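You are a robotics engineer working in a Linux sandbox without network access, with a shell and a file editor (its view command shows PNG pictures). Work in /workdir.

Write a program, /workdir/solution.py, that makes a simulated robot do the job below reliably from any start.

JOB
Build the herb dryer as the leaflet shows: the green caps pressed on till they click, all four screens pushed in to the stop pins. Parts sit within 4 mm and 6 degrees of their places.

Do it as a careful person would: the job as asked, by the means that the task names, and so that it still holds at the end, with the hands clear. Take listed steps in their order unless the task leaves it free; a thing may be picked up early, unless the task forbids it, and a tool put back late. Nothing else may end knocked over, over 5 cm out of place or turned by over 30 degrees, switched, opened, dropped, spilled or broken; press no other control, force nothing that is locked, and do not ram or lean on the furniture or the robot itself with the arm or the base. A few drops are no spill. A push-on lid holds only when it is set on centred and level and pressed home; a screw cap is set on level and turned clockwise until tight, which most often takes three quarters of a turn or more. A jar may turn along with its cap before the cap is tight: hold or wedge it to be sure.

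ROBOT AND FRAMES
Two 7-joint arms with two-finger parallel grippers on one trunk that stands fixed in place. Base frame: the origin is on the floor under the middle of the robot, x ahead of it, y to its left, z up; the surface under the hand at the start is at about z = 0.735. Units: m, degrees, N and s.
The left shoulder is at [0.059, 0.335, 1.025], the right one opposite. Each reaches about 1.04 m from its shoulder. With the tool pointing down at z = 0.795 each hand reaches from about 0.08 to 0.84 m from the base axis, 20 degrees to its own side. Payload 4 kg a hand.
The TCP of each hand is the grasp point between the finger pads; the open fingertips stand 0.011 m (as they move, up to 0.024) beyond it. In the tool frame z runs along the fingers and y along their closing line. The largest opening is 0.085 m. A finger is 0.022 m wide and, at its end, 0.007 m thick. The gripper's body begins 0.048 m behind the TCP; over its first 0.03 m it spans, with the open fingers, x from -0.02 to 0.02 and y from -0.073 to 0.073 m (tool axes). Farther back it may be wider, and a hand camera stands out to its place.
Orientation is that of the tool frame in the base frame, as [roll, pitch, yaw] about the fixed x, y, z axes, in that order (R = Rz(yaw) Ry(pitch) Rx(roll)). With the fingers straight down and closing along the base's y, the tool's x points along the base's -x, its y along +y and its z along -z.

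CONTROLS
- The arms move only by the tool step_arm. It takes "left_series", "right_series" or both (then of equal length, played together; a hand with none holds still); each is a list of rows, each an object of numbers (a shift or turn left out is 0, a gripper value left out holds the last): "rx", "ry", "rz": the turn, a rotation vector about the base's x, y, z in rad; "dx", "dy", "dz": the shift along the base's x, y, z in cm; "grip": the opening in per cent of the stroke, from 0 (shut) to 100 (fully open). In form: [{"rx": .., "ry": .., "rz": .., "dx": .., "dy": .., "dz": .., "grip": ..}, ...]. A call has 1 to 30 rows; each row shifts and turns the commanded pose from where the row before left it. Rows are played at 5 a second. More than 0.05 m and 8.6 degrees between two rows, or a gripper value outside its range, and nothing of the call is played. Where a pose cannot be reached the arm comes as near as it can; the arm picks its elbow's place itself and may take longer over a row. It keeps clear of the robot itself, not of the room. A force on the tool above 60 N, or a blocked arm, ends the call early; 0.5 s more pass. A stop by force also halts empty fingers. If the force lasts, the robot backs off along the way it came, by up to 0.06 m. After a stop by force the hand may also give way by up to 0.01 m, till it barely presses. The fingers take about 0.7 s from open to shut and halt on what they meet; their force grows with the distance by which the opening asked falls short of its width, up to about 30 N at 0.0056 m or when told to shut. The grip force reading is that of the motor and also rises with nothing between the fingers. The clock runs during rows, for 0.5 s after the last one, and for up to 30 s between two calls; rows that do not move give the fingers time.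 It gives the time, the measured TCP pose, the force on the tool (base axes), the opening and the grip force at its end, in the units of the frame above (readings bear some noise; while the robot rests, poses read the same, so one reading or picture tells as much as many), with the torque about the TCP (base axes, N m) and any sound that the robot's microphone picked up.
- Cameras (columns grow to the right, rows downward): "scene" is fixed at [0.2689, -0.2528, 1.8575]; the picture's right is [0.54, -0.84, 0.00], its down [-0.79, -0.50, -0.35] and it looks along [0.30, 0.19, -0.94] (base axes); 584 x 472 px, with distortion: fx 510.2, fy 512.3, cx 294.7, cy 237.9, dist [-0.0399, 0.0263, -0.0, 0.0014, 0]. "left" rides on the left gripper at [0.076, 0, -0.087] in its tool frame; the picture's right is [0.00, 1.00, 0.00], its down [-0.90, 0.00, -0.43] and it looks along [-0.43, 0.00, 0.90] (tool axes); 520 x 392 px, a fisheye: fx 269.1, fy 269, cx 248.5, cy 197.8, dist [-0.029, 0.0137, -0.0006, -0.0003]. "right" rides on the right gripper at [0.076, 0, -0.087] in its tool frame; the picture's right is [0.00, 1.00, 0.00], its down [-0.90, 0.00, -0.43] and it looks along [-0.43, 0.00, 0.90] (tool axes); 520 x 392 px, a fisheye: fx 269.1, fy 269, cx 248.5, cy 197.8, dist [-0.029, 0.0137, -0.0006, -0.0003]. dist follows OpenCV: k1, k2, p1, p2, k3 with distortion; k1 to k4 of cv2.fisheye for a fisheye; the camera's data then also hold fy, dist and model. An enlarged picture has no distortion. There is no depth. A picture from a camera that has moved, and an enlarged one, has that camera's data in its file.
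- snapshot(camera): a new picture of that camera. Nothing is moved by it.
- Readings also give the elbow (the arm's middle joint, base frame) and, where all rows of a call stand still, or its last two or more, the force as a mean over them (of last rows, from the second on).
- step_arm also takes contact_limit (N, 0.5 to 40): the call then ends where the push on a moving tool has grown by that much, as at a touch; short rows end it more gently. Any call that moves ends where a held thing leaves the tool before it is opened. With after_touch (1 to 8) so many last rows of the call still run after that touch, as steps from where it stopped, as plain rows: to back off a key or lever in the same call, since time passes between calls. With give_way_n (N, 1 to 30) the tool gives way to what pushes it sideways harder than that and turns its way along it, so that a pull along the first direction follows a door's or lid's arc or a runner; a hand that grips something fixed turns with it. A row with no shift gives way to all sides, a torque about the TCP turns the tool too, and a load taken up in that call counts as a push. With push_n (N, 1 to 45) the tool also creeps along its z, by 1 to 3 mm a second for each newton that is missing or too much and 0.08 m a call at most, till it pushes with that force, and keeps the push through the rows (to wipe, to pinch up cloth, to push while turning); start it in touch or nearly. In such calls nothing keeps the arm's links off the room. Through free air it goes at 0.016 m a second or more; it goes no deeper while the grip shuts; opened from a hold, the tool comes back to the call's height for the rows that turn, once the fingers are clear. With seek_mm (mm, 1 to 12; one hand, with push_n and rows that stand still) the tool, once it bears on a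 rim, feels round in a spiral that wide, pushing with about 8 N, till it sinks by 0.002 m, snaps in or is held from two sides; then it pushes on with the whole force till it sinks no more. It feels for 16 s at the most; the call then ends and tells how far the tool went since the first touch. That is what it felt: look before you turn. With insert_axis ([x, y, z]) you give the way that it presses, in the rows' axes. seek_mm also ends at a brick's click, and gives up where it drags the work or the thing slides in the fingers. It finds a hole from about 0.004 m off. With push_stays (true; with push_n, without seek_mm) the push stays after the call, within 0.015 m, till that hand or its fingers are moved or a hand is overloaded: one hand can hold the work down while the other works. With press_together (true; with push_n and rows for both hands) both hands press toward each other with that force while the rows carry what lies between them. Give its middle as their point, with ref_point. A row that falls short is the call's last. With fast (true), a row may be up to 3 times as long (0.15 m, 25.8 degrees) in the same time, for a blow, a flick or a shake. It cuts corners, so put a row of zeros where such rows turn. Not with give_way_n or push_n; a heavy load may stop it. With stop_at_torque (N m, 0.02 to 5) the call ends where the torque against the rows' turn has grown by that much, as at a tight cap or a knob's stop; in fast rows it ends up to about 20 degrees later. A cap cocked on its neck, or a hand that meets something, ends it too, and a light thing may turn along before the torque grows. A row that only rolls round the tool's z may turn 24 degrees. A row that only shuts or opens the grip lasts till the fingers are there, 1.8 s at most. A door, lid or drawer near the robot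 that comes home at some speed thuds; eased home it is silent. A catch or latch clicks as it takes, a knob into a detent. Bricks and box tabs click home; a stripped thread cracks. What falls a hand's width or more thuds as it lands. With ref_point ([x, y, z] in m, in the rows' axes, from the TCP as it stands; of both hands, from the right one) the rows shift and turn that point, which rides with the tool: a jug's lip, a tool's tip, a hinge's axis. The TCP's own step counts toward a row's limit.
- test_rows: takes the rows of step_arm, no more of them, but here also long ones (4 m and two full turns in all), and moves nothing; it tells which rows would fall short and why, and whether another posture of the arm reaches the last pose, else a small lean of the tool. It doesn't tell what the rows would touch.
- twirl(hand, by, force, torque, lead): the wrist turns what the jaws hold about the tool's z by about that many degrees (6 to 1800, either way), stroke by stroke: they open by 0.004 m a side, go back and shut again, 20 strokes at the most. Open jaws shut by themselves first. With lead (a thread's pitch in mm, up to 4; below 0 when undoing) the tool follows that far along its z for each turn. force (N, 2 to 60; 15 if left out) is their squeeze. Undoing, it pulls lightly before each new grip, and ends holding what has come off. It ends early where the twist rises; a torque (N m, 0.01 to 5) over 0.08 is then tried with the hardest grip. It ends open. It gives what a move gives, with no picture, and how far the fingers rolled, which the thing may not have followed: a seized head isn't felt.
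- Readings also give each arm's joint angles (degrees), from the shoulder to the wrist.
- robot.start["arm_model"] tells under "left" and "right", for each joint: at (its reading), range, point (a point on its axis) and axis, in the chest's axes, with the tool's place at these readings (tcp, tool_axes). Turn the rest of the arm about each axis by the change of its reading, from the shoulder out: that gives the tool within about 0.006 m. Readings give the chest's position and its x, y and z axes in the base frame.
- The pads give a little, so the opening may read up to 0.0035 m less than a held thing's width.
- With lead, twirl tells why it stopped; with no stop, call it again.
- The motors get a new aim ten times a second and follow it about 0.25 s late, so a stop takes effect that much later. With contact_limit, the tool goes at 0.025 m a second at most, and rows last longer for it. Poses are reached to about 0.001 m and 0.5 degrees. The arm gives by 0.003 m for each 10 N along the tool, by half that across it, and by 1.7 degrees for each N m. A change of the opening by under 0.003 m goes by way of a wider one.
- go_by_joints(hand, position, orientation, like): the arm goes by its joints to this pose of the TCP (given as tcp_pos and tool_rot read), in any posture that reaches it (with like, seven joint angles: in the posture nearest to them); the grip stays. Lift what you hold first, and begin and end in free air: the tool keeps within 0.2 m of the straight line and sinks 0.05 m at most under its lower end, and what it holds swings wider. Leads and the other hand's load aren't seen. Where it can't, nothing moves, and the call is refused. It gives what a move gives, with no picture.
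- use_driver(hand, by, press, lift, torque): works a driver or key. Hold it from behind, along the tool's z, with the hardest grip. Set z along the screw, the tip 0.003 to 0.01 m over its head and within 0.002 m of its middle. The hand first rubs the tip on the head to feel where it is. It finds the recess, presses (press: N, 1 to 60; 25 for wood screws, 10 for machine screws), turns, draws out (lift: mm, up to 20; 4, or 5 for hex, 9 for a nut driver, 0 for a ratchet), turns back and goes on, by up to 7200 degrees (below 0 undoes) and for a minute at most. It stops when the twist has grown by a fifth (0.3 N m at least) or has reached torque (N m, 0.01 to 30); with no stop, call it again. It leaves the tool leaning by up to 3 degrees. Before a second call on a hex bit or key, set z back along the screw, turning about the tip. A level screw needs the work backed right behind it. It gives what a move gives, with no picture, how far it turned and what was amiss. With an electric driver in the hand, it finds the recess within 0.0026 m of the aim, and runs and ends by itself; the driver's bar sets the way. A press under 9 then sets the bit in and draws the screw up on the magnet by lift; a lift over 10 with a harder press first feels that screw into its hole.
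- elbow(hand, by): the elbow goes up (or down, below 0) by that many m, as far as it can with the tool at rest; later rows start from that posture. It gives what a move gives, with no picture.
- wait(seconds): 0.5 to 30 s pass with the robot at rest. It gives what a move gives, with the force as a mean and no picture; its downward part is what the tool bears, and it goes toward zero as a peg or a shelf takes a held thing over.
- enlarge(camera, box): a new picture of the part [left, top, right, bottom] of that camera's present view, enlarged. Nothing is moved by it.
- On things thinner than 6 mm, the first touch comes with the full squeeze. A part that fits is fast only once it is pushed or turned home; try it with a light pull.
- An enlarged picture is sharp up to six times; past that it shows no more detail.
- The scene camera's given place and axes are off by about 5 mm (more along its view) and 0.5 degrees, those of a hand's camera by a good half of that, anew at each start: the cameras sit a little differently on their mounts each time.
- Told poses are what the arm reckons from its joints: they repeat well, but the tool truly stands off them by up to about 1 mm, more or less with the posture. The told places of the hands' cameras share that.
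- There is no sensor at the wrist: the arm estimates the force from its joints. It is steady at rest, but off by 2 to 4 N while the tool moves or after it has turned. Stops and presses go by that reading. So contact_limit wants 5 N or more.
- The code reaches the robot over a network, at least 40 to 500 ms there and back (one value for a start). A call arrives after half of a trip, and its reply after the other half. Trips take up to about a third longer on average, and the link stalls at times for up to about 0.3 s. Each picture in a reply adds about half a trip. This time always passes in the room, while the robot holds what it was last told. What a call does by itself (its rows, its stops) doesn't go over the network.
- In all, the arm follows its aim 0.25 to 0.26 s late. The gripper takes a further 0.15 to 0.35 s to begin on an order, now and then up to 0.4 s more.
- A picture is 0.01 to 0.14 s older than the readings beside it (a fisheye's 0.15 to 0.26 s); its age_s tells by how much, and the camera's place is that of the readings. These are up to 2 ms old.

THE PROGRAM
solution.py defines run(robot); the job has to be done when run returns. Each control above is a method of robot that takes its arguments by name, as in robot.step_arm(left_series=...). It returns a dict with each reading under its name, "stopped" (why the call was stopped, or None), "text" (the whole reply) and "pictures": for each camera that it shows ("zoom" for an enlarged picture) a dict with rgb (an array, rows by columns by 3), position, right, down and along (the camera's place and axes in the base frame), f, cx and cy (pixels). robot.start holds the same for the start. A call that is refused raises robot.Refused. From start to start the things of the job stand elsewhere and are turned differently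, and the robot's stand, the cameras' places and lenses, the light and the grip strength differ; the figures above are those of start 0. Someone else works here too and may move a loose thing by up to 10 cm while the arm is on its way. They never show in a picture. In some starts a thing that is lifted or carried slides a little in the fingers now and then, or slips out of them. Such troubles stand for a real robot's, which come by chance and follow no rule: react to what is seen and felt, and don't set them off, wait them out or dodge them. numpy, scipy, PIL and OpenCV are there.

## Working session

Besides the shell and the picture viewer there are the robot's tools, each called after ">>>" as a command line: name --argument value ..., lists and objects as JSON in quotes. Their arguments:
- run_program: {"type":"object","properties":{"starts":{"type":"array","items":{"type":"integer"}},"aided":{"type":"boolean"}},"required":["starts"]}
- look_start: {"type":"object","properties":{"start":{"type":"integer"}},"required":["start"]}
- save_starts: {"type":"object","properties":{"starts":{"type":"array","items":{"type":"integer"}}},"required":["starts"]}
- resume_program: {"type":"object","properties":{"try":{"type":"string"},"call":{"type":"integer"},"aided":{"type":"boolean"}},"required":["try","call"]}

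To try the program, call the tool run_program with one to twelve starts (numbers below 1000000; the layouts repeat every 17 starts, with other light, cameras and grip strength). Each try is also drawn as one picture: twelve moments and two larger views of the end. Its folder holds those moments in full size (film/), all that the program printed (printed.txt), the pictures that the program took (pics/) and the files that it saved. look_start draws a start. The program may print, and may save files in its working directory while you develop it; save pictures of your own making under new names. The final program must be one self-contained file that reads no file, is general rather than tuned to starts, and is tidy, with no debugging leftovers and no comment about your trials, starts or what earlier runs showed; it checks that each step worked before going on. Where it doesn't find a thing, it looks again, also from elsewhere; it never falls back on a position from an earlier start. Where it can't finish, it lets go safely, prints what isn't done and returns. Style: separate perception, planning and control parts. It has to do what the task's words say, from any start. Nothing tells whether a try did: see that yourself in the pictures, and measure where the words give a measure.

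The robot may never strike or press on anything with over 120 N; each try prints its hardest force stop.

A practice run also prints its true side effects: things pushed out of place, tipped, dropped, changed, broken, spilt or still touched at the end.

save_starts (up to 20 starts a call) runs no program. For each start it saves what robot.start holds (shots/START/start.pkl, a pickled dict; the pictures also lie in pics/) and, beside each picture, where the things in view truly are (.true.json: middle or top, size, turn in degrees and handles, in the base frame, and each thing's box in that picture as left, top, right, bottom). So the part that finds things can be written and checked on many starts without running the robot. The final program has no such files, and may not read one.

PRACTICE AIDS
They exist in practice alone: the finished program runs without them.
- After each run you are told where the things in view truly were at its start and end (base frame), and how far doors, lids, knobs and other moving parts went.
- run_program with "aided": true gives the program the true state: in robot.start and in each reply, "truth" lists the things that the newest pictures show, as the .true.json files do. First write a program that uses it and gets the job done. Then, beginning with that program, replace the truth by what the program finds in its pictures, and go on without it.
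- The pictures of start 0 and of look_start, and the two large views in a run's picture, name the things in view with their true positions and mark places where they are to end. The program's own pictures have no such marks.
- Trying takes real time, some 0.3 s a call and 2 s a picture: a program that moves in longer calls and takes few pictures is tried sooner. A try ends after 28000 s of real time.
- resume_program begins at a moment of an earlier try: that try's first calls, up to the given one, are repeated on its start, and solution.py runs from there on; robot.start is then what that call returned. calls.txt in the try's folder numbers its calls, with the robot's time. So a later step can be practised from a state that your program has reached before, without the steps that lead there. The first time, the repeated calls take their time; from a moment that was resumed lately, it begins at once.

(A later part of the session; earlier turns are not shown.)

```bash
cd /workdir; ls runs; tail -qn1 runs/00[789]*/printed.txt runs/010*/printed.txt; cat runs/007*/printed.txt
```

```text
002_start0
003_start0
004_start0
005_start0
006_start0
007_start0
007_start1
007_start10
007_start6
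1797979395.6774473
1797979383.6181476
1797979382.1443367
1797979382.4211965
start    t   2.9 cmd[0. 0. 0.] e[-0.1  0.8  0. ] [0.1  0.   0.33] foot[-0.1  1.1  0. ] F[-1.2, 1.0, -0.6] q[20.0, 21.3, -3.3, 90.7, 8.5, 54.3, 153.2]
down     t   4.3 cmd[  0.   0. -10.] e[ 0.  -0.5  0. ] [0.1  0.   0.23] foot[-0.  -0.2  0. ] F[-0.9, 1.3, 0.7] q[19.8, 21.9, -3.4, 91.9, 8.7, 52.6, 153.0]
down3    t   5.4 cmd[  0.   0. -13.] e[ 0.1 -0.3  0.4] [0.1  0.   0.23] foot[ 0.1 -0.   0.4] F[-0.9, 1.4, 0.9] q[19.8, 22.0, -3.4, 92.2, 8.7, 52.2, 152.9]
down3    t   6.7 cmd[  0.   0. -16.] e[ 0.2 -0.3  0.2] [0.1  0.   0.23] foot[ 0.2 -0.   0.2] F[-1.3, 0.9, -1.1] q[19.8, 22.2, -3.4, 92.5, 8.8, 51.7, 152.8]
up       t   8.1 cmd[0. 0. 0.] e[-0.1 -0.7  0.3] [0.1  0.   0.23] foot[-0.1 -0.4  0.3] F[-2.8, 0.5, 0.5] q[19.6, 21.3, -3.7, 90.8, 8.6, 54.3, 153.2]
down     t   9.6 cmd[  0.   0. -10.] e[ 0.  -0.5 -0.2] [0.1  0.   0.23] foot[-0.  -0.2 -0.2] F[-0.7, 1.0, 0.5] q[19.6, 21.9, -3.7, 91.9, 8.9, 52.7, 152.8]
down3    t  10.8 cmd[  0.   0. -13.] e[ 0.2 -0.3 -0.1] [0.1  0.   0.23] foot[ 0.2 -0.  -0.1] F[-1.3, 1.5, 1.0] q[19.6, 22.1, -3.7, 92.2, 8.9, 52.2, 152.7]
down3    t  11.9 cmd[  0.   0. -16.] e[ 0.  -0.3 -0.8] [0.1  0.   0.23] foot[-0.  -0.  -0.8] F[-2.4, 0.4, -0.3] q[19.6, 22.3, -3.7, 92.6, 9.0, 51.6, 152.6]
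up       t  13.3 cmd[0. 0. 0.] e[-0.1 -0.5  0.3] [0.1  0.   0.23] foot[-0.1 -0.2  0.3] F[-1.7, -0.7, -1.2] q[19.3, 21.3, -4.1, 90.8, 8.8, 54.3, 153.0]
down     t  14.7 cmd[  0.   0. -10.] e[ 0.3 -0.4 -0.1] [-0.   0.   0.2] foot[ 0.3 -0.4 -0.1] F[-1.2, 0.9, 0.7] q[19.3, 21.9, -4.1, 91.8, 9.0, 52.7, 152.7]
down3    t  15.9 cmd[  0.   0. -13.] e[ 0.5 -0.2  0.4] [0.1  0.   0.23] foot[0.5 0.1 0.4] F[-1.0, 0.5, 0.1] q[19.3, 22.1, -4.1, 92.1, 9.1, 52.3, 152.6]
down3    t  17.1 cmd[  0.   0. -16.] e[ 0.4 -0.3  0.3] [0.1  0.   0.23] foot[ 0.4 -0.   0.3] F[-2.3, 2.1, 0.4] q[19.3, 22.2, -4.1, 92.5, 9.2, 51.8, 152.5]
up       t  18.5 cmd[0. 0. 0.] e[-0.4  0.2  0.7] [0.1  0.   0.23] foot[-0.4  0.5  0.7] F[-1.6, 2.0, 0.0] q[19.2, 21.3, -4.4, 90.7, 9.0, 54.4, 152.8]
down     t  19.9 cmd[  0.   0. -10.] e[0.2 0.3 0.2] [0.1  0.   0.23] foot[0.2 0.6 0.2] F[-2.0, 1.6, 1.1] q[19.2, 21.9, -4.4, 91.8, 9.3, 52.8, 152.4]
down3    t  21.1 cmd[  0.   0. -13.] e[0.2 0.5 0.1] [0.1  0.   0.23] foot[0.2 0.8 0.1] F[-1.8, 0.3, 2.3] q[19.2, 22.1, -4.4, 92.2, 9.3, 52.2, 152.3]
down3    t  22.2 cmd[  0.   0. -16.] e[ 0.1  0.5 -0.3] [-0.   0.   0.2] foot[ 0.1  0.5 -0.3] F[-1.0, -0.1, 0.4] q[19.2, 22.3, -4.4, 92.5, 9.4, 51.7, 152.2]
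up       t  23.6 cmd[0. 0. 0.] e[ 0.  -0.3  0.1] [0.1  0.   0.23] foot[-0.  -0.   0.1] F[-0.8, 2.1, -1.5] q[18.9, 21.4, -4.7, 90.7, 9.2, 54.4, 152.7]
down     t  25.0 cmd[  0.   0. -10.] e[0.4 0.  0.2] [-0.   0.   0.2] foot[ 0.4 -0.   0.2] F[-0.8, 1.4, -0.7] q[18.9, 22.0, -4.7, 91.8, 9.4, 52.8, 152.3]
wait     t  26.8 cmd[  0.   0. -10.] e[0.4 0.  0.4] [0.1  0.   0.23] foot[0.4 0.3 0.4] F[-0.4, 1.5, -0.2] q[18.9, 21.9, -4.7, 91.8, 9.4, 52.8, 152.3]
wait     t  28.7 cmd[  0.   0. -10.] e[0.4 0.  0.4] [0.1  0.   0.23] foot[0.4 0.3 0.4] F[-0.8, 1.3, 1.2] q[18.9, 21.9, -4.7, 91.8, 9.4, 52.8, 152.3]
wait     t  30.5 cmd[  0.   0. -10.] e[0.4 0.  0.4] [0.1  0.   0.23] foot[0.4 0.3 0.4] F[-0.2, 1.5, 1.5] q[18.9, 21.9, -4.7, 91.8, 9.4, 52.8, 152.3]
zero     t  32.0 cmd[  0.   0. -10.] e[0.4 0.  0.4] [0.1  0.   0.23] foot[0.4 0.3 0.4] F[0.5, 0.6, 0.8] q[18.9, 21.9, -4.7, 91.8, 9.4, 52.8, 152.3]
zero     t  33.4 cmd[  0.   0. -10.] e[0.4 0.  0.4] [0.1  0.   0.23] foot[0.4 0.3 0.4] F[0.0, 0.3, 1.1] q[18.9, 21.9, -4.7, 91.8, 9.4, 52.8, 152.3]
zero     t  34.8 cmd[  0.   0. -10.] e[0.4 0.  0.4] [0.1  0.   0.23] foot[0.4 0.3 0.4] F[-0.3, 0.4, 1.0] q[18.9, 21.9, -4.8, 91.8, 9.4, 52.8, 152.3]
zero     t  36.2 cmd[  0.   0. -10.] e[0.4 0.  0.4] [0.1  0.   0.23] foot[0.4 0.3 0.4] F[-0.7, 0.2, 1.7] q[18.9, 21.9, -4.8, 91.8, 9.4, 52.8, 152.3]
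y+       t  37.2 cmd[  0.    0.3 -10. ] e[ 0.4 -0.3  0.4] [0.1  0.   0.23] foot[ 0.4 -0.   0.4] F[-1.1, 0.5, 1.1] q[18.9, 21.9, -4.8, 91.8, 9.4, 52.8, 152.3]
y+       t  38.2 cmd[  0.    0.6 -10. ] e[ 0.4 -0.6  0.4] [0.1  0.   0.23] foot[ 0.4 -0.3  0.4] F[-1.4, 0.9, 1.1] q[18.9, 21.9, -4.7, 91.8, 9.4, 52.8, 152.3]
y+       t  39.3 cmd[  0.    0.9 -10. ] e[-0.2  0.1  0.4] [0.1  0.   0.33] foot[-0.2  0.4  0.4] F[-1.3, 0.4, 1.5] q[19.0, 21.9, -4.8, 91.8, 9.5, 52.8, 152.2]
y+       t  40.3 cmd[  0.    1.2 -10. ] e[-0.1 -0.2  0.5] [0.1  0.   0.23] foot[-0.1  0.1  0.5] F[-1.4, 0.6, 1.2] q[19.0, 21.9, -4.8, 91.8, 9.5, 52.8, 152.2]
y+       t  41.3 cmd[  0.    1.5 -10. ] e[-0.1 -0.5  0.5] [0.1  0.   0.23] foot[-0.1 -0.2  0.5] F[-0.9, 1.0, 1.4] q[19.0, 21.9, -4.8, 91.8, 9.5, 52.8, 152.2]
y+       t  42.3 cmd[  0.    1.8 -10. ] e[-0.1  0.6  0.6] [0.1  0.   0.23] foot[-0.1  0.9  0.6] F[-2.0, 1.5, 0.9] q[19.2, 22.0, -4.8, 91.7, 9.5, 52.9, 152.0]
y+       t  43.3 cmd[  0.    2.1 -10. ] e[0.  0.2 0.5] [0.1  0.   0.23] foot[-0.   0.5  0.5] F[-2.4, 0.6, 0.5] q[19.2, 22.0, -4.8, 91.7, 9.5, 52.9, 152.0]
y+       t  44.3 cmd[  0.    2.4 -10. ] e[ 0.  -0.1  0.5] [0.1  0.   0.23] foot[-0.   0.2  0.5] F[-1.9, 0.3, 0.3] q[19.2, 22.0, -4.8, 91.7, 9.5, 52.9, 152.0]
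y-z      t  45.3 cmd[  0.    2.1 -11. ] e[0.1 0.1 0.4] [0.1  0.   0.23] foot[0.1 0.4 0.4] F[-0.3, 0.8, 0.8] q[19.2, 22.1, -4.8, 91.8, 9.5, 52.7, 152.0]
y-z      t  46.4 cmd[  0.    1.8 -12. ] e[0.2 0.3 0.3] [0.1  0.   0.23] foot[0.2 0.6 0.3] F[-0.2, 0.1, 1.3] q[19.2, 22.1, -4.8, 91.9, 9.6, 52.5, 151.9]
y-z      t  47.5 cmd[  0.    1.5 -13. ] e[ 0.6 -0.3  0.1] [0.1  0.   0.23] foot[ 0.6 -0.   0.1] F[-1.0, 1.1, 0.9] q[19.0, 22.2, -4.8, 92.0, 9.5, 52.3, 152.0]
y-z      t  48.5 cmd[  0.    1.2 -14. ] e[-0.3 -0.4  0.2] [0.1  0.   0.23] foot[-0.3 -0.1  0.2] F[0.1, 0.5, 0.1] q[19.0, 22.1, -4.8, 92.3, 9.6, 52.1, 152.0]
y-z      t  49.5 cmd[  0.    0.9 -15. ] e[-0.4  0.   0.2] [0.1  0.   0.23] foot[-0.4  0.3  0.2] F[0.0, 0.7, 0.7] q[19.0, 22.2, -4.8, 92.4, 9.6, 52.0, 152.0]
y-z      t  50.5 cmd[  0.    0.6 -16. ] e[-0.3  0.3  0.3] [0.1  0.   0.23] foot[-0.3  0.6  0.3] F[-1.3, 1.3, 1.2] q[19.0, 22.3, -4.8, 92.5, 9.6, 51.8, 152.0]
y-z      t  51.5 cmd[  0.    0.3 -17. ] e[ 0.3 -0.2  0.1] [0.1  0.   0.23] foot[0.3 0.1 0.1] F[-2.1, 0.4, 0.8] q[18.9, 22.3, -4.8, 92.6, 9.6, 51.6, 152.1]
y-z      t  52.6 cmd[  0.   0. -18.] e[0.1 0.1 0.1] [0.1  0.   0.23] foot[0.1 0.4 0.1] F[-1.5, 0.4, 1.3] q[18.9, 22.4, -4.8, 92.7, 9.7, 51.4, 152.0]
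z        t  53.6 cmd[  0.   0. -19.] e[ 0.2 -0.1  0.1] [0.1  0.   0.23] foot[0.2 0.2 0.1] F[-0.1, -0.3, -0.2] q[18.9, 22.5, -4.8, 92.8, 9.7, 51.3, 152.0]
z        t  54.6 cmd[  0.   0. -20.] e[-0.1  0.   0.2] [0.1  0.   0.23] foot[-0.1  0.3  0.2] F[-0.1, 0.6, -0.6] q[18.9, 22.5, -4.8, 93.0, 9.7, 51.1, 151.9]
z        t  55.7 cmd[  0.   0. -21.] e[0.2 0.  0.1] [0.1  0.   0.23] foot[0.2 0.3 0.1] F[-0.1, -0.2, -0.1] q[18.9, 22.6, -4.8, 93.1, 9.7, 50.9, 151.9]
z        t  56.7 cmd[  0.   0. -22.] e[0.1 0.  0. ] [0.1  0.   0.23] foot[0.1 0.3 0. ] F[-0.8, 0.7, -0.3] q[18.9, 22.6, -4.8, 93.2, 9.8, 50.7, 151.9]
z        t  57.6 cmd[  0.   0. -23.] e[0.2 0.  0.1] [0.1  0.   0.23] foot[0.2 0.3 0.1] F[-0.3, 1.1, -0.5] q[18.9, 22.7, -4.8, 93.3, 9.8, 50.5, 151.8]
z        t  58.6 cmd[  0.   0. -24.] e[-0.2  0.  -0.1] [0.1  0.   0.23] foot[-0.2  0.3 -0.1] F[-0.6, 0.3, -0.2] q[18.9, 22.7, -4.8, 93.4, 9.8, 50.4, 151.8]
z        t  59.6 cmd[  0.   0. -25.] e[ 0.   0.  -0.2] [0.1  0.   0.23] foot[-0.   0.3 -0.2] F[-0.3, 0.3, 0.5] q[18.9, 22.8, -4.8, 93.6, 9.9, 50.2, 151.7]
z        t  60.6 cmd[  0.   0. -26.] e[ 0.1  0.  -0.2] [0.1  0.   0.23] foot[ 0.1  0.3 -0.2] F[1.6, -1.4, 0.5] q[18.9, 22.9, -4.8, 93.7, 9.9, 50.0, 151.7]
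slow     t  63.6 cmd[  0.   0. -29.] e[-0.1  0.1  0.9] [0.1  0.   0.23] foot[-0.1  0.4  0.9] F[-0.6, -0.1, 0.1] q[18.9, 23.0, -4.8, 93.9, 9.9, 49.7, 151.6]
slow     t  66.5 cmd[  0.   0. -32.] e[ 0.  -0.1  0.3] [0.1  0.   0.23] foot[-0.   0.2  0.3] F[1.5, -0.3, -0.5] q[18.9, 23.2, -4.8, 94.3, 10.0, 49.1, 151.5]
slow     t  69.2 cmd[  0.   0. -35.] e[-0.4 -0.2  0.4] [0.1  0.   0.23] foot[-0.4  0.1  0.4] F[0.6, 0.5, 0.7] q[18.9, 23.4, -4.8, 94.6, 10.1, 48.6, 151.4]
slow     t  72.1 cmd[  0.   0. -38.] e[-0.3 -0.1 -0.1] [0.1  0.   0.23] foot[-0.3  0.2 -0.1] F[0.3, -0.5, -2.0] q[18.9, 23.6, -4.8, 95.0, 10.2, 48.0, 151.2]
1797979395.6774473
start    t   2.6 cmd[0. 0. 0.] e[-0.3  0.1 -0.2] [-0.1   0.2  -0.13] foot[-0.9 -0.2 -0.2] F[-0.9, -1.6, -0.7] q[20.1, 21.5, -3.3, 90.5, 8.7, 54.7, 152.7]
down     t   3.8 cmd[  0.   0. -10.] e[-0.2  0.2  0.5] [-0.19  0.2  -0.15] foot[-0.8 -0.4  0.5] F[-1.0, -2.4, 0.3] q[20.1, 22.0, -3.3, 91.6, 8.9, 53.2, 152.3]
down3    t   4.8 cmd[  0.   0. -13.] e[-0.1  0.3 -0.1] [-0.19  0.2  -0.15] foot[-0.7 -0.3 -0.1] F[-0.6, -1.8, 0.8] q[20.1, 22.2, -3.3, 92.0, 9.0, 52.6, 152.2]
down3    t   5.7 cmd[  0.   0. -16.] e[0.  0.3 0. ] [-0.19  0.2  -0.15] foot[-0.6 -0.3  0. ] F[-0.6, -1.9, 0.3] q[20.1, 22.4, -3.3, 92.3, 9.1, 52.1, 152.1]
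up       t   6.9 cmd[0. 0. 0.] e[ 0.4 -0.5  0.8] [-0.1   0.1  -0.13] foot[ 0.1 -0.8  0.8] F[-1.0, -1.7, -1.3] q[19.8, 21.5, -3.7, 90.4, 8.9, 54.8, 152.6]
down     t   8.1 cmd[  0.   0. -10.] e[ 0.  -0.2  0.4] [-0.19  0.2  -0.15] foot[-0.6 -0.8  0.4] F[-1.8, -0.8, -1.2] q[19.8, 22.0, -3.7, 91.6, 9.1, 53.2, 152.2]
down3    t   9.1 cmd[  0.   0. -13.] e[-0.1 -0.3  0.2] [-0.19  0.2  -0.15] foot[-0.7 -0.9  0.2] F[-1.7, -0.8, -1.2] q[19.8, 22.2, -3.7, 91.9, 9.2, 52.6, 152.1]
down3    t  10.1 cmd[  0.   0. -16.] e[ 0.3 -0.3 -0.2] [-0.19  0.2  -0.15] foot[-0.3 -0.9 -0.2] F[-2.2, -1.3, -1.2] q[19.8, 22.4, -3.7, 92.3, 9.3, 52.1, 152.0]
up       t  11.2 cmd[0. 0. 0.] e[-0.1  0.1  0. ] [-0.1   0.2  -0.13] foot[-0.7 -0.2  0. ] F[-2.2, -1.9, -0.8] q[19.6, 21.5, -4.0, 90.4, 9.1, 54.8, 152.4]
down     t  12.4 cmd[  0.   0. -10.] e[ 0.  -0.2 -0.2] [-0.19  0.2  -0.15] foot[-0.6 -0.8 -0.2] F[-0.8, -1.5, -0.4] q[19.6, 22.1, -4.0, 91.6, 9.3, 53.1, 152.0]
down3    t  13.4 cmd[  0.   0. -13.] e[ 0.3 -0.1 -0.2] [-0.19  0.2  -0.15] foot[-0.3 -0.7 -0.2] F[-0.8, -1.3, -0.5] q[19.6, 22.2, -4.0, 91.9, 9.4, 52.6, 151.9]
down3    t  14.4 cmd[  0.   0. -16.] e[ 0.4 -0.1  0.4] [-0.1   0.2  -0.13] foot[-0.2 -0.4  0.4] F[-0.8, -1.8, -0.4] q[19.6, 22.4, -4.0, 92.2, 9.5, 52.2, 151.8]
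up       t  15.5 cmd[0. 0. 0.] e[-0.2 -0.4  0.5] [-0.1   0.1  -0.13] foot[-0.5 -0.7  0.5] F[-1.3, -1.9, 0.2] q[19.3, 21.5, -4.4, 90.5, 9.2, 54.8, 152.2]
down     t  16.7 cmd[  0.   0. -10.] e[ 0.  -0.3  0.1] [-0.19  0.2  -0.15] foot[-0.6 -0.9  0.1] F[-2.2, -1.8, 0.3] q[19.3, 22.1, -4.4, 91.6, 9.5, 53.2, 151.9]
down3    t  17.7 cmd[  0.   0. -13.] e[ 0.2 -0.2 -0.2] [-0.19  0.2  -0.15] foot[-0.4 -0.8 -0.2] F[-2.2, -1.6, -0.1] q[19.3, 22.3, -4.4, 92.0, 9.6, 52.6, 151.8]
down3    t  18.7 cmd[  0.   0. -16.] e[ 0.4 -0.3  0.1] [-0.19  0.2  -0.15] foot[-0.2 -0.9  0.1] F[-2.4, -2.0, 0.1] q[19.3, 22.4, -4.4, 92.2, 9.7, 52.2, 151.7]
up       t  19.9 cmd[0. 0. 0.] e[-0.1 -0.3 -0.1] [-0.1   0.1  -0.13] foot[-0.4 -0.6 -0.1] F[-2.4, -1.3, -0.9] q[19.1, 21.5, -4.7, 90.5, 9.4, 54.7, 152.1]
down     t  21.0 cmd[  0.   0. -10.] e[-0.1 -0.1  0.2] [-0.19  0.2  -0.15] foot[-0.7 -0.7  0.2] F[-2.1, -1.5, -0.8] q[19.1, 22.1, -4.7, 91.5, 9.7, 53.2, 151.8]
wait     t  22.6 cmd[  0.   0. -10.] e[-0.1 -0.1  0.2] [-0.1   0.2  -0.13] foot[-0.7 -0.4  0.2] F[-2.0, -1.6, -0.9] q[19.1, 22.1, -4.7, 91.5, 9.7, 53.2, 151.7]
wait     t  24.2 cmd[  0.   0. -10.] e[-0.1 -0.1  0.2] [-0.1   0.2  -0.13] foot[-0.7 -0.4  0.2] F[-2.1, -1.6, -0.7] q[19.1, 22.1, -4.7, 91.5, 9.7, 53.2, 151.7]
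wait     t  25.8 cmd[  0.   0. -10.] e[-0.1 -0.1  0.2] [-0.1   0.2  -0.13] foot[-0.7 -0.4  0.2] F[-2.1, -1.5, -1.1] q[19.1, 22.1, -4.7, 91.5, 9.7, 53.2, 151.7]
zero     t  27.0 cmd[  0.   0. -10.] e[-0.1 -0.1  0.2] [-0.1   0.2  -0.13] foot[-0.7 -0.4  0.2] F[-2.2, -1.5, -1.0] q[19.1, 22.1, -4.7, 91.5, 9.7, 53.2, 151.7]
zero     t  28.1 cmd[  0.   0. -10.] e[-0.1 -0.1  0.2] [-0.1   0.2  -0.13] foot[-0.7 -0.4  0.2] F[-2.3, -1.3, -1.0] q[19.1, 22.1, -4.7, 91.5, 9.7, 53.2, 151.7]
zero     t  29.3 cmd[  0.   0. -10.] e[-0.1 -0.1  0.2] [-0.1   0.2  -0.13] foot[-0.7 -0.4  0.2] F[-2.3, -1.5, -1.0] q[19.1, 22.1, -4.7, 91.5, 9.7, 53.2, 151.7]
zero     t  30.5 cmd[  0.   0. -10.] e[-0.1 -0.1  0.2] [-0.1   0.2  -0.13] foot[-0.7 -0.4  0.2] F[-2.4, -1.4, -1.0] q[19.1, 22.1, -4.7, 91.5, 9.7, 53.2, 151.7]
y+       t  31.3 cmd[  0.    0.3 -10. ] e[-0.1 -0.4  0.2] [-0.1   0.2  -0.13] foot[-0.7 -0.7  0.2] F[-2.3, -1.2, -1.1] q[19.1, 22.1, -4.7, 91.5, 9.7, 53.2, 151.7]
y+       t  32.1 cmd[  0.    0.6 -10. ] e[0.5 0.2 0.4] [-0.19  0.2  -0.15] foot[-0.1 -0.4  0.4] F[-2.1, -1.4, -1.0] q[19.2, 22.2, -4.7, 91.4, 9.7, 53.3, 151.6]
y+       t  32.8 cmd[  0.    0.9 -10. ] e[ 0.5 -0.2  0.3] [-0.19  0.2  -0.15] foot[-0.1 -0.8  0.3] F[-2.1, -1.7, -1.2] q[19.2, 22.2, -4.7, 91.4, 9.7, 53.3, 151.7]
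y+       t  33.6 cmd[  0.    1.2 -10. ] e[-0.3  0.   0.3] [-0.19  0.2  -0.15] foot[-0.9 -0.6  0.3] F[-2.0, -1.5, -1.5] q[19.3, 22.1, -4.7, 91.5, 9.7, 53.2, 151.5]
y+       t  34.4 cmd[  0.    1.5 -10. ] e[-0.3 -0.4  0.4] [-0.1   0.2  -0.13] foot[-0.9 -0.7  0.4] F[-1.9, -1.5, -1.6] q[19.2, 22.1, -4.7, 91.5, 9.7, 53.2, 151.5]
y+       t  35.2 cmd[  0.    1.8 -10. ] e[0.  0.5 0.2] [-0.19  0.2  -0.15] foot[-0.6 -0.1  0.2] F[-2.1, -1.7, -1.5] q[19.3, 22.2, -4.7, 91.4, 9.8, 53.3, 151.4]
y+       t  36.0 cmd[  0.    2.1 -10. ] e[0.  0.1 0.1] [-0.1   0.2  -0.13] foot[-0.6 -0.2  0.1] F[-2.1, -1.7, -1.5] q[19.3, 22.2, -4.7, 91.4, 9.8, 53.3, 151.4]
y+       t  36.7 cmd[  0.    2.4 -10. ] e[ 0.  -0.2  0.2] [-0.1   0.2  -0.13] foot[-0.6 -0.5  0.2] F[-2.1, -1.6, -1.6] q[19.3, 22.2, -4.7, 91.4, 9.8, 53.3, 151.4]
y-z      t  37.5 cmd[  0.    2.1 -11. ] e[-0.1 -0.1  0.1] [-0.19  0.2  -0.15] foot[-0.7 -0.7  0.1] F[-2.2, -1.6, -1.2] q[19.3, 22.2, -4.7, 91.5, 9.8, 53.1, 151.4]
y-z      t  38.3 cmd[  0.    1.8 -12. ] e[0.2 0.1 0.3] [-0.19  0.2  -0.15] foot[-0.4 -0.5  0.3] F[-2.3, -1.4, -1.1] q[19.3, 22.3, -4.7, 91.6, 9.8, 53.0, 151.4]
y-z      t  39.1 cmd[  0.    1.5 -13. ] e[-0.1  0.5  0.2] [-0.19  0.2  -0.15] foot[-0.7 -0.1  0.2] F[-2.4, -1.5, -0.6] q[19.3, 22.3, -4.7, 91.8, 9.8, 52.8, 151.3]
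y-z      t  39.9 cmd[  0.    1.2 -14. ] e[-0.3 -0.1  0. ] [-0.19  0.2  -0.15] foot[-0.9 -0.7  0. ] F[-2.5, -1.5, -0.7] q[19.2, 22.3, -4.7, 92.0, 9.8, 52.5, 151.4]
y-z      t  40.6 cmd[  0.    0.9 -15. ] e[ 0.4 -0.1  0. ] [-0.1   0.2  -0.13] foot[-0.2 -0.4  0. ] F[-2.3, -1.9, -1.0] q[19.2, 22.4, -4.7, 92.0, 9.8, 52.4, 151.4]
y-z      t  41.4 cmd[  0.    0.6 -16. ] e[0.  0.4 0.2] [-0.1   0.1  -0.13] foot[-0.3  0.1  0.2] F[-2.4, -1.9, -1.3] q[19.2, 22.5, -4.7, 92.2, 9.9, 52.2, 151.3]
y-z      t  42.2 cmd[  0.    0.3 -17. ] e[-0.7 -0.3 -0.6] [-0.19  0.2  -0.15] foot[-1.3 -0.9 -0.6] F[-2.0, -1.7, -1.3] q[19.1, 22.5, -4.7, 92.5, 9.9, 51.9, 151.4]
y-z      t  43.0 cmd[  0.   0. -18.] e[-0.4  0.2 -0.1] [-0.1   0.2  -0.13] foot[-1.  -0.1 -0.1] F[-2.3, -1.6, -1.1] q[19.1, 22.5, -4.7, 92.6, 9.9, 51.8, 151.3]
z        t  43.8 cmd[  0.   0. -19.] e[ 0.5 -0.4 -0.3] [-0.19  0.2  -0.15] foot[-0.1 -1.  -0.3] F[-0.7, 0.1, 0.3] q[19.0, 22.7, -4.7, 92.6, 9.9, 51.7, 151.4]
< truncated lines 111-135 >
....2  0. ] [-0.   0.  -0.2] foot[-0.3 -0.2  0. ] F[3.1, -1.5, -0.8] q[19.3, 21.4, -4.5, 90.8, 9.3, 54.4, 152.1]
down     t  17.1 cmd[  0.   0. -10.] e[ 0.   0.  -0.2] [-0.1   0.   -0.13] foot[-0.  -0.3 -0.2] F[1.2, -1.5, -0.3] q[19.3, 22.0, -4.5, 91.9, 9.6, 52.8, 151.7]
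down3    t  18.1 cmd[  0.   0. -13.] e[0.2 0.1 0.6] [-0.1   0.   -0.13] foot[ 0.2 -0.2  0.6] F[1.4, -1.6, -0.4] q[19.3, 22.1, -4.5, 92.1, 9.7, 52.4, 151.6]
down3    t  19.1 cmd[  0.   0. -16.] e[ 0.2  0.1 -0.1] [-0.1   0.   -0.13] foot[ 0.2 -0.2 -0.1] F[2.5, -1.7, 0.0] q[19.3, 22.3, -4.5, 92.5, 9.8, 51.8, 151.5]
up       t  20.3 cmd[0. 0. 0.] e[-0.4 -0.1  0.3] [-0.   0.  -0.2] foot[-0.4 -0.1  0.3] F[1.9, -0.3, -0.2] q[19.0, 21.4, -4.8, 90.7, 9.5, 54.5, 151.9]
down     t  21.5 cmd[  0.   0. -10.] e[0.  0.  0.1] [-0.1   0.   -0.13] foot[-0.  -0.3  0.1] F[1.6, 0.7, -0.1] q[19.1, 22.0, -4.8, 91.8, 9.8, 52.9, 151.5]
wait     t  23.1 cmd[  0.   0. -10.] e[0.  0.  0.1] [-0.1   0.   -0.23] foot[-0.  -0.3  0.1] F[1.2, 0.5, -0.2] q[19.0, 22.0, -4.8, 91.8, 9.8, 52.8, 151.6]
wait     t  24.7 cmd[  0.   0. -10.] e[0.  0.  0.1] [-0.1   0.   -0.13] foot[-0.  -0.3  0.1] F[1.1, 0.7, -0.2] q[19.0, 22.0, -4.8, 91.8, 9.8, 52.8, 151.6]
wait     t  26.3 cmd[  0.   0. -10.] e[ 0.  -0.1  0.1] [-0.1   0.   -0.13] foot[-0.  -0.4  0.1] F[1.2, 0.7, -0.4] q[19.0, 22.0, -4.8, 91.8, 9.8, 52.8, 151.6]
zero     t  27.5 cmd[  0.   0. -10.] e[0.  0.  0.1] [-0.1   0.   -0.23] foot[-0.  -0.3  0.1] F[1.2, 0.7, -0.2] q[19.0, 22.0, -4.8, 91.8, 9.8, 52.8, 151.6]
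zero     t  28.7 cmd[  0.   0. -10.] e[ 0.  -0.1  0.1] [-0.1   0.   -0.13] foot[-0.  -0.4  0.1] F[1.3, 0.7, -0.1] q[19.0, 22.0, -4.8, 91.8, 9.8, 52.8, 151.6]
zero     t  29.9 cmd[  0.   0. -10.] e[ 0.  -0.1  0.1] [-0.1   0.   -0.13] foot[-0.  -0.4  0.1] F[1.2, 0.9, -0.3] q[19.0, 22.0, -4.8, 91.8, 9.8, 52.8, 151.6]
zero     t  31.1 cmd[  0.   0. -10.] e[0.  0.  0.1] [-0.1   0.   -0.23] foot[-0.  -0.3  0.1] F[1.2, 0.8, -0.3] q[19.0, 22.0, -4.8, 91.8, 9.8, 52.8, 151.5]
y+       t  31.9 cmd[  0.    0.3 -10. ] e[ 0.  -0.3  0.1] [-0.1   0.   -0.23] foot[-0.  -0.6  0.1] F[1.3, 0.8, -0.4] q[19.0, 22.0, -4.8, 91.8, 9.8, 52.8, 151.5]
y+       t  32.7 cmd[  0.    0.6 -10. ] e[ 0.  -0.6  0.1] [-0.1   0.   -0.13] foot[-0.  -0.9  0.1] F[1.4, 0.6, -0.3] q[19.0, 22.0, -4.8, 91.8, 9.8, 52.8, 151.6]
y+       t  33.5 cmd[  0.    0.9 -10. ] e[0.2 0.2 0.2] [-0.1   0.   -0.13] foot[ 0.2 -0.1  0.2] F[1.7, 0.1, -0.2] q[19.1, 22.0, -4.8, 91.7, 9.8, 52.9, 151.4]
y+       t  34.3 cmd[  0.    1.2 -10. ] e[ 0.2 -0.2  0.1] [-0.1   0.   -0.13] foot[ 0.2 -0.5  0.1] F[1.6, 0.0, -0.2] q[19.1, 22.1, -4.8, 91.7, 9.8, 52.9, 151.5]
y+       t  35.1 cmd[  0.    1.5 -10. ] e[ 0.2 -0.4  0.1] [-0.1   0.   -0.23] foot[ 0.2 -0.7  0.1] F[1.5, -0.1, -0.2] q[19.1, 22.0, -4.8, 91.7, 9.8, 52.9, 151.5]
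y+       t  36.0 cmd[  0.    1.8 -10. ] e[ 0.  -0.3  0.1] [-0.1   0.   -0.13] foot[-0.  -0.6  0.1] F[2.1, -0.5, 0.0] q[19.2, 22.1, -4.8, 91.7, 9.8, 52.9, 151.4]
y+       t  36.8 cmd[  0.    2.1 -10. ] e[ 0.  -0.7  0.1] [-0.1   0.   -0.23] foot[-0.  -1.   0.1] F[2.1, -0.6, -0.3] q[19.2, 22.0, -4.8, 91.7, 9.8, 52.9, 151.4]
y+       t  37.6 cmd[  0.    2.4 -10. ] e[0.4 0.1 0.2] [-0.1   0.   -0.13] foot[ 0.4 -0.2  0.2] F[1.7, -0.7, -0.3] q[19.3, 22.1, -4.9, 91.5, 9.9, 53.0, 151.3]
y-z      t  38.4 cmd[  0.    2.1 -11. ] e[0.6 0.4 0. ] [-0.1   0.   -0.23] foot[0.6 0.1 0. ] F[1.6, -1.0, 0.1] q[19.3, 22.2, -4.9, 91.7, 9.9, 52.8, 151.2]
y-z      t  39.2 cmd[  0.    1.8 -12. ] e[ 0.2 -0.3 -0.2] [-0.1   0.   -0.23] foot[ 0.2 -0.6 -0.2] F[1.6, -0.6, -0.4] q[19.2, 22.2, -4.9, 91.9, 9.9, 52.5, 151.3]
y-z      t  40.0 cmd[  0.    1.5 -13. ] e[ 0.1 -0.2  0.2] [-0.1  -0.1  -0.23] foot[ 0.4 -0.5  0.2] F[1.7, -1.0, -0.2] q[19.2, 22.2, -4.9, 92.0, 9.9, 52.4, 151.3]
y-z      t  40.9 cmd[  0.    1.2 -14. ] e[0.1 0.4 0. ] [-0.1   0.   -0.13] foot[0.1 0.1 0. ] F[1.5, -0.7, 0.8] q[19.2, 22.3, -4.9, 92.2, 10.0, 52.2, 151.2]
y-z      t  41.6 cmd[  0.    0.9 -15. ] e[0.  0.4 0.1] [-0.1   0.   -0.23] foot[-0.   0.1  0.1] F[1.4, -1.0, 1.3] q[19.2, 22.3, -4.9, 92.3, 10.0, 52.0, 151.2]
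y-z      t  42.5 cmd[  0.    0.6 -16. ] e[-0.4 -0.2  0.1] [-0.1   0.   -0.23] foot[-0.4 -0.5  0.1] F[1.1, -1.1, 0.7] q[19.0, 22.3, -4.9, 92.6, 10.0, 51.8, 151.2]
y-z      t  43.2 cmd[  0.    0.3 -17. ] e[-0.4  0.1 -0.3] [-0.1   0.   -0.13] foot[-0.4 -0.2 -0.3] F[0.9, -1.2, 0.8] q[19.1, 22.4, -4.9, 92.7, 10.0, 51.6, 151.2]
y-z      t  44.0 cmd[  0.   0. -18.] e[ 0.2  0.5 -0.4] [-0.   0.  -0.2] foot[ 0.2  0.5 -0.4] F[0.5, 0.0, 0.6] q[20.1, 22.4, -3.3, 92.8, 9.1, 51.4, 152.0]
z        t  44.9 cmd[  0.   0. -19.] e[0.3 0.  0. ] [-0.1   0.   -0.13] foot[ 0.3 -0.3  0. ] F[0.1, -0.3, 0.0] q[20.1, 22.4, -3.3, 92.9, 9.2, 51.2, 152.0]
z        t  45.6 cmd[  0.   0. -20.] e[ 0.2 -0.1 -0.4] [-0.1   0.   -0.13] foot[ 0.2 -0.4 -0.4] F[-0.3, 0.1, 0.4] q[20.1, 22.5, -3.3, 93.0, 9.2, 51.0, 151.9]
z        t  46.5 cmd[  0.   0. -21.] e[ 0.1 -0.1  0.7] [-0.1   0.   -0.13] foot[ 0.1 -0.4  0.7] F[-0.2, 0.4, 0.0] q[20.1, 22.5, -3.3, 93.0, 9.2, 51.0, 151.9]
z        t  47.2 cmd[  0.   0. -22.] e[0.2 0.1 0.8] [-0.1   0.   -0.13] foot[ 0.2 -0.2  0.8] F[-0.1, -0.3, -0.3] q[20.1, 22.6, -3.3, 93.1, 9.2, 50.9, 151.9]
z        t  48.1 cmd[  0.   0. -23.] e[0.2 0.1 0.5] [-0.1   0.   -0.13] foot[ 0.2 -0.2  0.5] F[0.1, -0.6, -0.7] q[20.1, 22.6, -3.3, 93.2, 9.3, 50.7, 151.8]
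z        t  48.9 cmd[  0.   0. -24.] e[0.1 0.  0.7] [-0.1   0.   -0.13] foot[ 0.1 -0.3  0.7] F[0.3, 0.2, -0.2] q[20.1, 22.7, -3.3, 93.4, 9.3, 50.5, 151.8]
z        t  49.6 cmd[  0.   0. -25.] e[0.2 0.  0.3] [-0.1   0.   -0.13] foot[ 0.2 -0.3  0.3] F[-0.4, -0.2, -0.4] q[20.1, 22.8, -3.3, 93.5, 9.3, 50.3, 151.7]
z        t  50.5 cmd[  0.   0. -26.] e[0.2 0.1 0.2] [-0.1   0.   -0.13] foot[ 0.2 -0.2  0.2] F[0.1, 0.5, 0.6] q[20.1, 22.8, -3.3, 93.6, 9.4, 50.1, 151.7]
slow     t  53.1 cmd[  0.   0. -29.] e[-0.1  0.1 -0.1] [-0.1   0.   -0.13] foot[-0.1 -0.2 -0.1] F[-0.3, -0.5, 0.9] q[20.1, 23.0, -3.3, 94.0, 9.5, 49.6, 151.6]
slow     t  55.6 cmd[  0.   0. -32.] e[-0.2  0.2 -0.4] [-0.1   0.   -0.13] foot[-0.2 -0.1 -0.4] F[-0.1, 0.3, 1.2] q[20.1, 23.2, -3.3, 94.3, 9.6, 49.0, 151.4]
slow     t  58.2 cmd[  0.   0. -35.] e[0.1 0.1 0.6] [-0.1   0.   -0.13] foot[ 0.1 -0.2  0.6] F[0.2, -0.9, -0.6] q[20.1, 23.3, -3.3, 94.6, 9.6, 48.7, 151.4]
slow     t  60.8 cmd[  0.   0. -38.] e[-0.4  0.   0.1] [-0.1   0.   -0.13] foot[-0.4 -0.3  0.1] F[-0.4, 0.4, -0.5] q[20.1, 23.5, -3.3, 94.9, 9.7, 48.1, 151.2]
1797979382.1443367
start    t   3.2 cmd[0. 0. 0.] e[-0.5  0.2 -0.3] [-0.1   0.3   0.17] foot[-1.4 -0.1 -0.3] F[-1.3, -1.7, -0.9] q[20.0, 21.5, -3.3, 90.5, 8.5, 54.7, 153.1]
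down     t   4.4 cmd[  0.   0. -10.] e[ 0.  -0.1 -0.1] [-0.1   0.3   0.07] foot[-0.9 -0.4 -0.1] F[-0.3, -2.3, 0.7] q[20.0, 22.0, -3.4, 91.6, 8.8, 53.1, 152.7]
down3    t   5.4 cmd[  0.   0. -13.] e[0.  0.3 0.6] [-0.1   0.2   0.07] foot[-0.6  0.   0.6] F[0.4, -1.7, -0.2] q[20.0, 22.2, -3.4, 91.9, 8.8, 52.7, 152.6]
down3    t   6.4 cmd[  0.   0. -16.] e[ 0.2  0.6 -0.1] [-0.1   0.2   0.07] foot[-0.4  0.3 -0.1] F[0.4, -2.2, 1.1] q[20.0, 22.4, -3.4, 92.2, 8.9, 52.1, 152.5]
up       t   7.5 cmd[0. 0. 0.] e[-0.2 -0.1  0. ] [-0.1   0.2   0.07] foot[-0.8 -0.4  0. ] F[-1.5, -1.9, 0.0] q[19.7, 21.5, -3.7, 90.5, 8.7, 54.7, 152.9]
down     t   8.7 cmd[  0.   0. -10.] e[-0.1  0.1  0. ] [-0.1   0.3   0.07] foot[-1.  -0.2  0. ] F[-0.4, -1.7, 1.3] q[19.7, 22.1, -3.7, 91.6, 9.0, 53.1, 152.5]
down3    t   9.7 cmd[  0.   0. -13.] e[ 0.3  0.3 -0.4] [-0.1   0.2   0.07] foot[-0.3  0.  -0.4] F[-0.2, -2.0, -0.1] q[19.7, 22.2, -3.7, 91.9, 9.0, 52.6, 152.4]
down3    t  10.7 cmd[  0.   0. -16.] e[0.4 0.3 0.3] [-0.1   0.2   0.07] foot[-0.2  0.   0.3] F[0.2, -1.9, 0.0] q[19.7, 22.4, -3.7, 92.2, 9.1, 52.2, 152.3]
up       t  11.8 cmd[0. 0. 0.] e[-0.1 -0.3  0.3] [-0.1   0.2   0.07] foot[-0.7 -0.6  0.3] F[-0.6, -1.7, -1.1] q[19.5, 21.5, -4.1, 90.5, 8.9, 54.8, 152.8]
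down     t  13.0 cmd[  0.   0. -10.] e[0.  0.  0.1] [-0.1   0.3   0.07] foot[-0.9 -0.3  0.1] F[-0.6, -2.3, 1.2] q[19.5, 22.1, -4.1, 91.6, 9.1, 53.2, 152.4]
down3    t  14.0 cmd[  0.   0. -13.] e[0.1 0.2 0.6] [-0.1   0.2   0.07] foot[-0.5 -0.1  0.6] F[-0.4, -1.9, 1.2] q[19.5, 22.2, -4.1, 91.8, 9.2, 52.7, 152.3]
down3    t  15.0 cmd[  0.   0. -16.] e[ 0.5  0.5 -0.1] [-0.1   0.2   0.07] foot[-0.1  0.2 -0.1] F[-1.6, 0.3, 1.1] q[19.5, 22.5, -4.1, 92.2, 9.3, 52.1, 152.2]
up       t  16.1 cmd[0. 0. 0.] e[-0.3  0.   0.1] [-0.1   0.2   0.07] foot[-0.9 -0.3  0.1] F[-0.1, -2.2, -0.8] q[19.2, 21.5, -4.4, 90.5, 9.1, 54.8, 152.6]
down     t  17.3 cmd[  0.   0. -10.] e[-0.2  0.2 -0.2] [-0.1   0.3   0.07] foot[-1.1 -0.1 -0.2] F[0.5, -2.8, 1.4] q[19.2, 22.1, -4.4, 91.6, 9.3, 53.2, 152.2]
down3    t  18.3 cmd[  0.   0. -13.] e[0.1 0.2 0. ] [-0.1   0.2   0.07] foot[-0.5 -0.1  0. ] F[0.4, -1.7, 0.6] q[19.2, 22.3, -4.4, 91.9, 9.4, 52.6, 152.1]
down3    t  19.3 cmd[  0.   0. -16.] e[0.5 0.2 0.3] [-0.1   0.2   0.07] foot[-0.1 -0.1  0.3] F[-0.1, -1.0, 1.0] q[19.2, 22.4, -4.4, 92.2, 9.5, 52.2, 152.0]
up       t  20.4 cmd[0. 0. 0.] e[-0.2  0.3  0.6] [-0.   0.2  0.1] foot[-0.8  0.3  0.6] F[-0.3, -0.6, -0.7] q[19.0, 21.5, -4.8, 90.4, 9.2, 54.9, 152.4]
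down     t  21.6 cmd[  0.   0. -10.] e[-0.1  0.3  0.3] [-0.1   0.3   0.07] foot[-1.   0.   0.3] F[-0.8, -1.5, 0.0] q[19.0, 22.1, -4.7, 91.5, 9.5, 53.3, 152.1]
wait     t  23.2 cmd[  0.   0. -10.] e[-0.1  0.3  0.3] [-0.1   0.2   0.07] foot[-0.7  0.   0.3] F[-0.7, -2.1, -0.5] q[19.0, 22.1, -4.8, 91.5, 9.5, 53.2, 152.1]
wait     t  24.8 cmd[  0.   0. -10.] e[-0.1  0.3  0.3] [-0.1   0.2   0.07] foot[-0.7  0.   0.3] F[-1.3, -1.6, 0.2] q[19.0, 22.1, -4.8, 91.5, 9.5, 53.2, 152.1]
wait     t  26.3 cmd[  0.   0. -10.] e[-0.1  0.3  0.3] [-0.1   0.2   0.07] foot[-0.7  0.   0.3] F[-1.5, -1.8, 0.1] q[19.0, 22.1, -4.8, 91.5, 9.5, 53.2, 152.1]
zero     t  27.5 cmd[  0.   0. -10.] e[-0.1  0.3  0.3] [-0.1   0.2   0.07] foot[-0.7  0.   0.3] F[-2.4, -1.7, 0.2] q[19.0, 22.1, -4.8, 91.5, 9.5, 53.2, 152.1]
zero     t  28.7 cmd[  0.   0. -10.] e[-0.1  0.3  0.3] [-0.1   0.2   0.07] foot[-0.7  0.   0.3] F[-2.3, -1.7, 0.8] q[19.0, 22.1, -4.8, 91.5, 9.5, 53.2, 152.1]
zero     t  30.0 cmd[  0.   0. -10.] e[-0.1  0.3  0.3] [-0.1   0.2   0.07] foot[-0.7  0.   0.3] F[-2.1, -1.2, 1.2] q[19.0, 22.1, -4.8, 91.5, 9.5, 53.2, 152.1]
zero     t  31.2 cmd[  0.   0. -10.] e[-0.1  0.3  0.3] [-0.1   0.2   0.07] foot[-0.7  0.   0.3] F[-1.9, -2.1, 1.5] q[19.0, 22.1, -4.8, 91.5, 9.5, 53.2, 152.1]
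y+       t  32.0 cmd[  0.    0.3 -10. ] e[-0.2  0.   0.3] [-0.1   0.2   0.07] foot[-0.8 -0.3  0.3] F[-1.6, -2.3, 1.5] q[19.0, 22.1, -4.8, 91.5, 9.5, 53.2, 152.1]
y+       t  32.8 cmd[  0.    0.6 -10. ] e[-0.1 -0.3  0.3] [-0.1   0.2   0.07] foot[-0.7 -0.6  0.3] F[-2.0, -2.7, 1.1] q[19.0, 22.1, -4.8, 91.5, 9.5, 53.2, 152.1]
y+       t  33.5 cmd[  0.    0.9 -10. ] e[-0.5  0.4  0.2] [-0.1   0.2   0.07] foot[-1.1  0.1  0.2] F[-0.5, -2.8, 1.1] q[19.1, 22.1, -4.8, 91.5, 9.5, 53.2, 151.9]
y+       t  34.3 cmd[  0.    1.2 -10. ] e[-0.4  0.   0.1] [-0.1   0.2   0.07] foot[-1.  -0.3  0.1] F[-0.4, -2.8, 1.5] q[19.1, 22.1, -4.8, 91.5, 9.5, 53.2, 151.9]
y+       t  35.1 cmd[  0.    1.5 -10. ] e[-0.4 -0.3  0.1] [-0.1   0.2   0.07] foot[-1.  -0.6  0.1] F[-0.4, -2.3, 1.4] q[19.1, 22.1, -4.8, 91.5, 9.5, 53.2, 151.9]
y+       t  35.9 cmd[  0.    1.8 -10. ] e[-0.4 -0.6  0.1] [-0.1   0.2   0.07] foot[-1.  -0.9  0.1] F[-0.9, -2.1, 1.3] q[19.1, 22.1, -4.8, 91.5, 9.5, 53.2, 151.9]
y+       t  36.6 cmd[  0.    2.1 -10. ] e[0.4 0.5 0.2] [-0.1   0.2   0.07] foot[-0.2  0.2  0.2] F[-1.5, -1.5, 0.6] q[19.3, 22.2, -4.8, 91.3, 9.6, 53.3, 151.8]
y+       t  37.5 cmd[  0.    2.4 -10. ] e[0.4 0.1 0.1] [-0.1   0.2   0.07] foot[-0.2 -0.2  0.1] F[-1.1, -1.5, 1.3] q[19.2, 22.2, -4.8, 91.3, 9.6, 53.3, 151.8]
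y-z      t  38.2 cmd[  0.    2.1 -11. ] e[0.3 0.2 0.2] [-0.1   0.2   0.07] foot[-0.3 -0.1  0.2] F[0.1, -1.0, 2.0] q[19.2, 22.3, -4.8, 91.4, 9.6, 53.2, 151.8]
y-z      t  39.0 cmd[  0.    1.8 -12. ] e[0.4 0.5 0.1] [-0.1   0.2   0.07] foot[-0.2  0.2  0.1] F[-0.3, -1.0, 0.7] q[19.2, 22.3, -4.8, 91.6, 9.6, 53.0, 151.7]
y-z      t  39.8 cmd[  0.    1.5 -13. ] e[ 0.7 -0.3  0.1] [-0.1   0.2   0.07] foot[ 0.1 -0.6  0.1] F[-0.4, -0.3, 1.0] q[19.1, 22.4, -4.8, 91.7, 9.6, 52.8, 151.9]
y-z      t  40.6 cmd[  0.    1.2 -14. ] e[0.6 0.  0. ] [-0.1   0.2   0.07] foot[ 0.  -0.3  0. ] F[-0.9, -1.0, 0.3] q[19.1, 22.4, -4.8, 91.8, 9.7, 52.6, 151.8]
y-z      t  41.3 cmd[  0.    0.9 -15. ] e[-0.1  0.2  0.2] [-0.1   0.2   0.07] foot[-0.7 -0.1  0.2] F[0.4, -2.4, 1.1] q[19.1, 22.4, -4.8, 92.1, 9.7, 52.4, 151.8]
y-z      t  42.1 cmd[  0.    0.6 -16. ] e[ 0.4 -0.4  0.4] [-0.1   0.2   0.07] foot[-0.2 -0.7  0.4] F[-0.9, -1.5, 1.1] q[19.0, 22.5, -4.8, 92.1, 9.7, 52.2, 151.9]
y-z      t  42.9 cmd[  0.    0.3 -17. ] e[ 0.4 -0.1  0.2] [-0.1   0.2   0.07] foot[-0.2 -0.4  0.2] F[-0.4, -1.5, 1.2] q[19.0, 22.5, -4.8, 92.3, 9.7, 52.1, 151.8]
y-z      t  43.7 cmd[  0.   0. -18.] e[0.2 0.2 0.1] [-0.1   0.2   0.07] foot[-0.4 -0.1  0.1] F[0.1, -0.8, 0.8] q[19.0, 22.6, -4.8, 92.4, 9.7, 51.9, 151.8]
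z        t  44.5 cmd[  0.   0. -19.] e[0.2 0.2 0. ] [-0.1   0.2   0.07] foot[-0.4 -0.1  0. ] F[-0.4, -1.1, 0.3] q[19.0, 22.6, -4.8, 92.5, 9.8, 51.7, 151.8]
z        t  45.2 cmd[  0.   0. -20.] e[ 0.1  0.1 -0.2] [-0.1   0.2   0.07] foot[-0.5 -0.2 -0.2] F[1.1, -0.5, -0.5] q[19.0, 22.7, -4.8, 92.7, 9.8, 51.5, 151.7]
z        t  46.0 cmd[  0.   0. -21.] e[ 0.1  0.  -0.2] [-0.1   0.2   0.07] foot[-0.5 -0.3 -0.2] F[-0.9, 0.4, 0.3] q[19.0, 22.8, -4.8, 92.8, 9.8, 51.3, 151.7]
z        t  46.8 cmd[  0.   0. -22.] e[ 0.1  0.  -0.1] [-0.1   0.2   0.07] foot[-0.5 -0.3 -0.1] F[-0.4, 0.3, 0.0] q[19.0, 22.8, -4.8, 92.9, 9.9, 51.1, 151.6]
z        t  47.6 cmd[  0.   0. -23.] e[0.1 0.1 0. ] [-0.1   0.2   0.07] foot[-0.5 -0.2  0. ] F[0.6, 0.3, 0.1] q[19.0, 22.9, -4.8, 93.0, 9.9, 51.0, 151.6]
z        t  48.4 cmd[  0.   0. -24.] e[0.  0.1 0.7] [-0.1   0.2   0.07] foot[-0.6 -0.2  0.7] F[-0.9, 0.3, 0.5] q[19.0, 22.9, -4.8, 93.0, 9.9, 51.0, 151.6]
z        t  49.1 cmd[  0.   0. -25.] e[0.  0.3 0.7] [-0.1   0.2   0.07] foot[-0.6  0.   0.7] F[-0.4, -0.7, -0.1] q[19.0, 22.9, -4.8, 93.2, 9.9, 50.8, 151.6]
z        t  49.9 cmd[  0.   0. -26.] e[0.  0.1 0.6] [-0.1   0.2   0.07] foot[-0.6 -0.2  0.6] F[-0.1, 0.1, 0.5] q[19.0, 23.0, -4.8, 93.3, 9.9, 50.6, 151.5]
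slow     t  52.5 cmd[  0.   0. -29.] e[-0.1  0.1  0.1] [-0.1   0.2   0.07] foot[-0.7 -0.2  0.1] F[1.2, 0.9, -1.7] q[19.0, 23.2, -4.8, 93.7, 10.0, 50.0, 151.4]
slow     t  55.0 cmd[  0.   0. -32.] e[-0.2 -0.1 -0.1] [-0.1   0.2   0.07] foot[-0.8 -0.4 -0.1] F[-0.2, 0.2, 1.1] q[19.0, 23.4, -4.8, 94.0, 10.1, 49.5, 151.3]
slow     t  57.6 cmd[  0.   0. -35.] e[-0.3 -0.1 -0.4] [-0.1   0.2   0.07] foot[-0.9 -0.4 -0.4] F[-0.6, -0.9, 0.1] q[19.0, 23.6, -4.8, 94.4, 10.2, 48.9, 151.1]
slow     t  60.2 cmd[  0.   0. -38.] e[-0.4 -0.1  0.5] [-0.1   0.2   0.07] foot[-1.  -0.4  0.5] F[-0.2, -0.2, -1.0] q[19.0, 23.7, -4.8, 94.6, 10.3, 48.6, 151.1]
1797979382.4211965tail: cannot open 'runs/010*/printed.txt' for reading: No such file or directory
```

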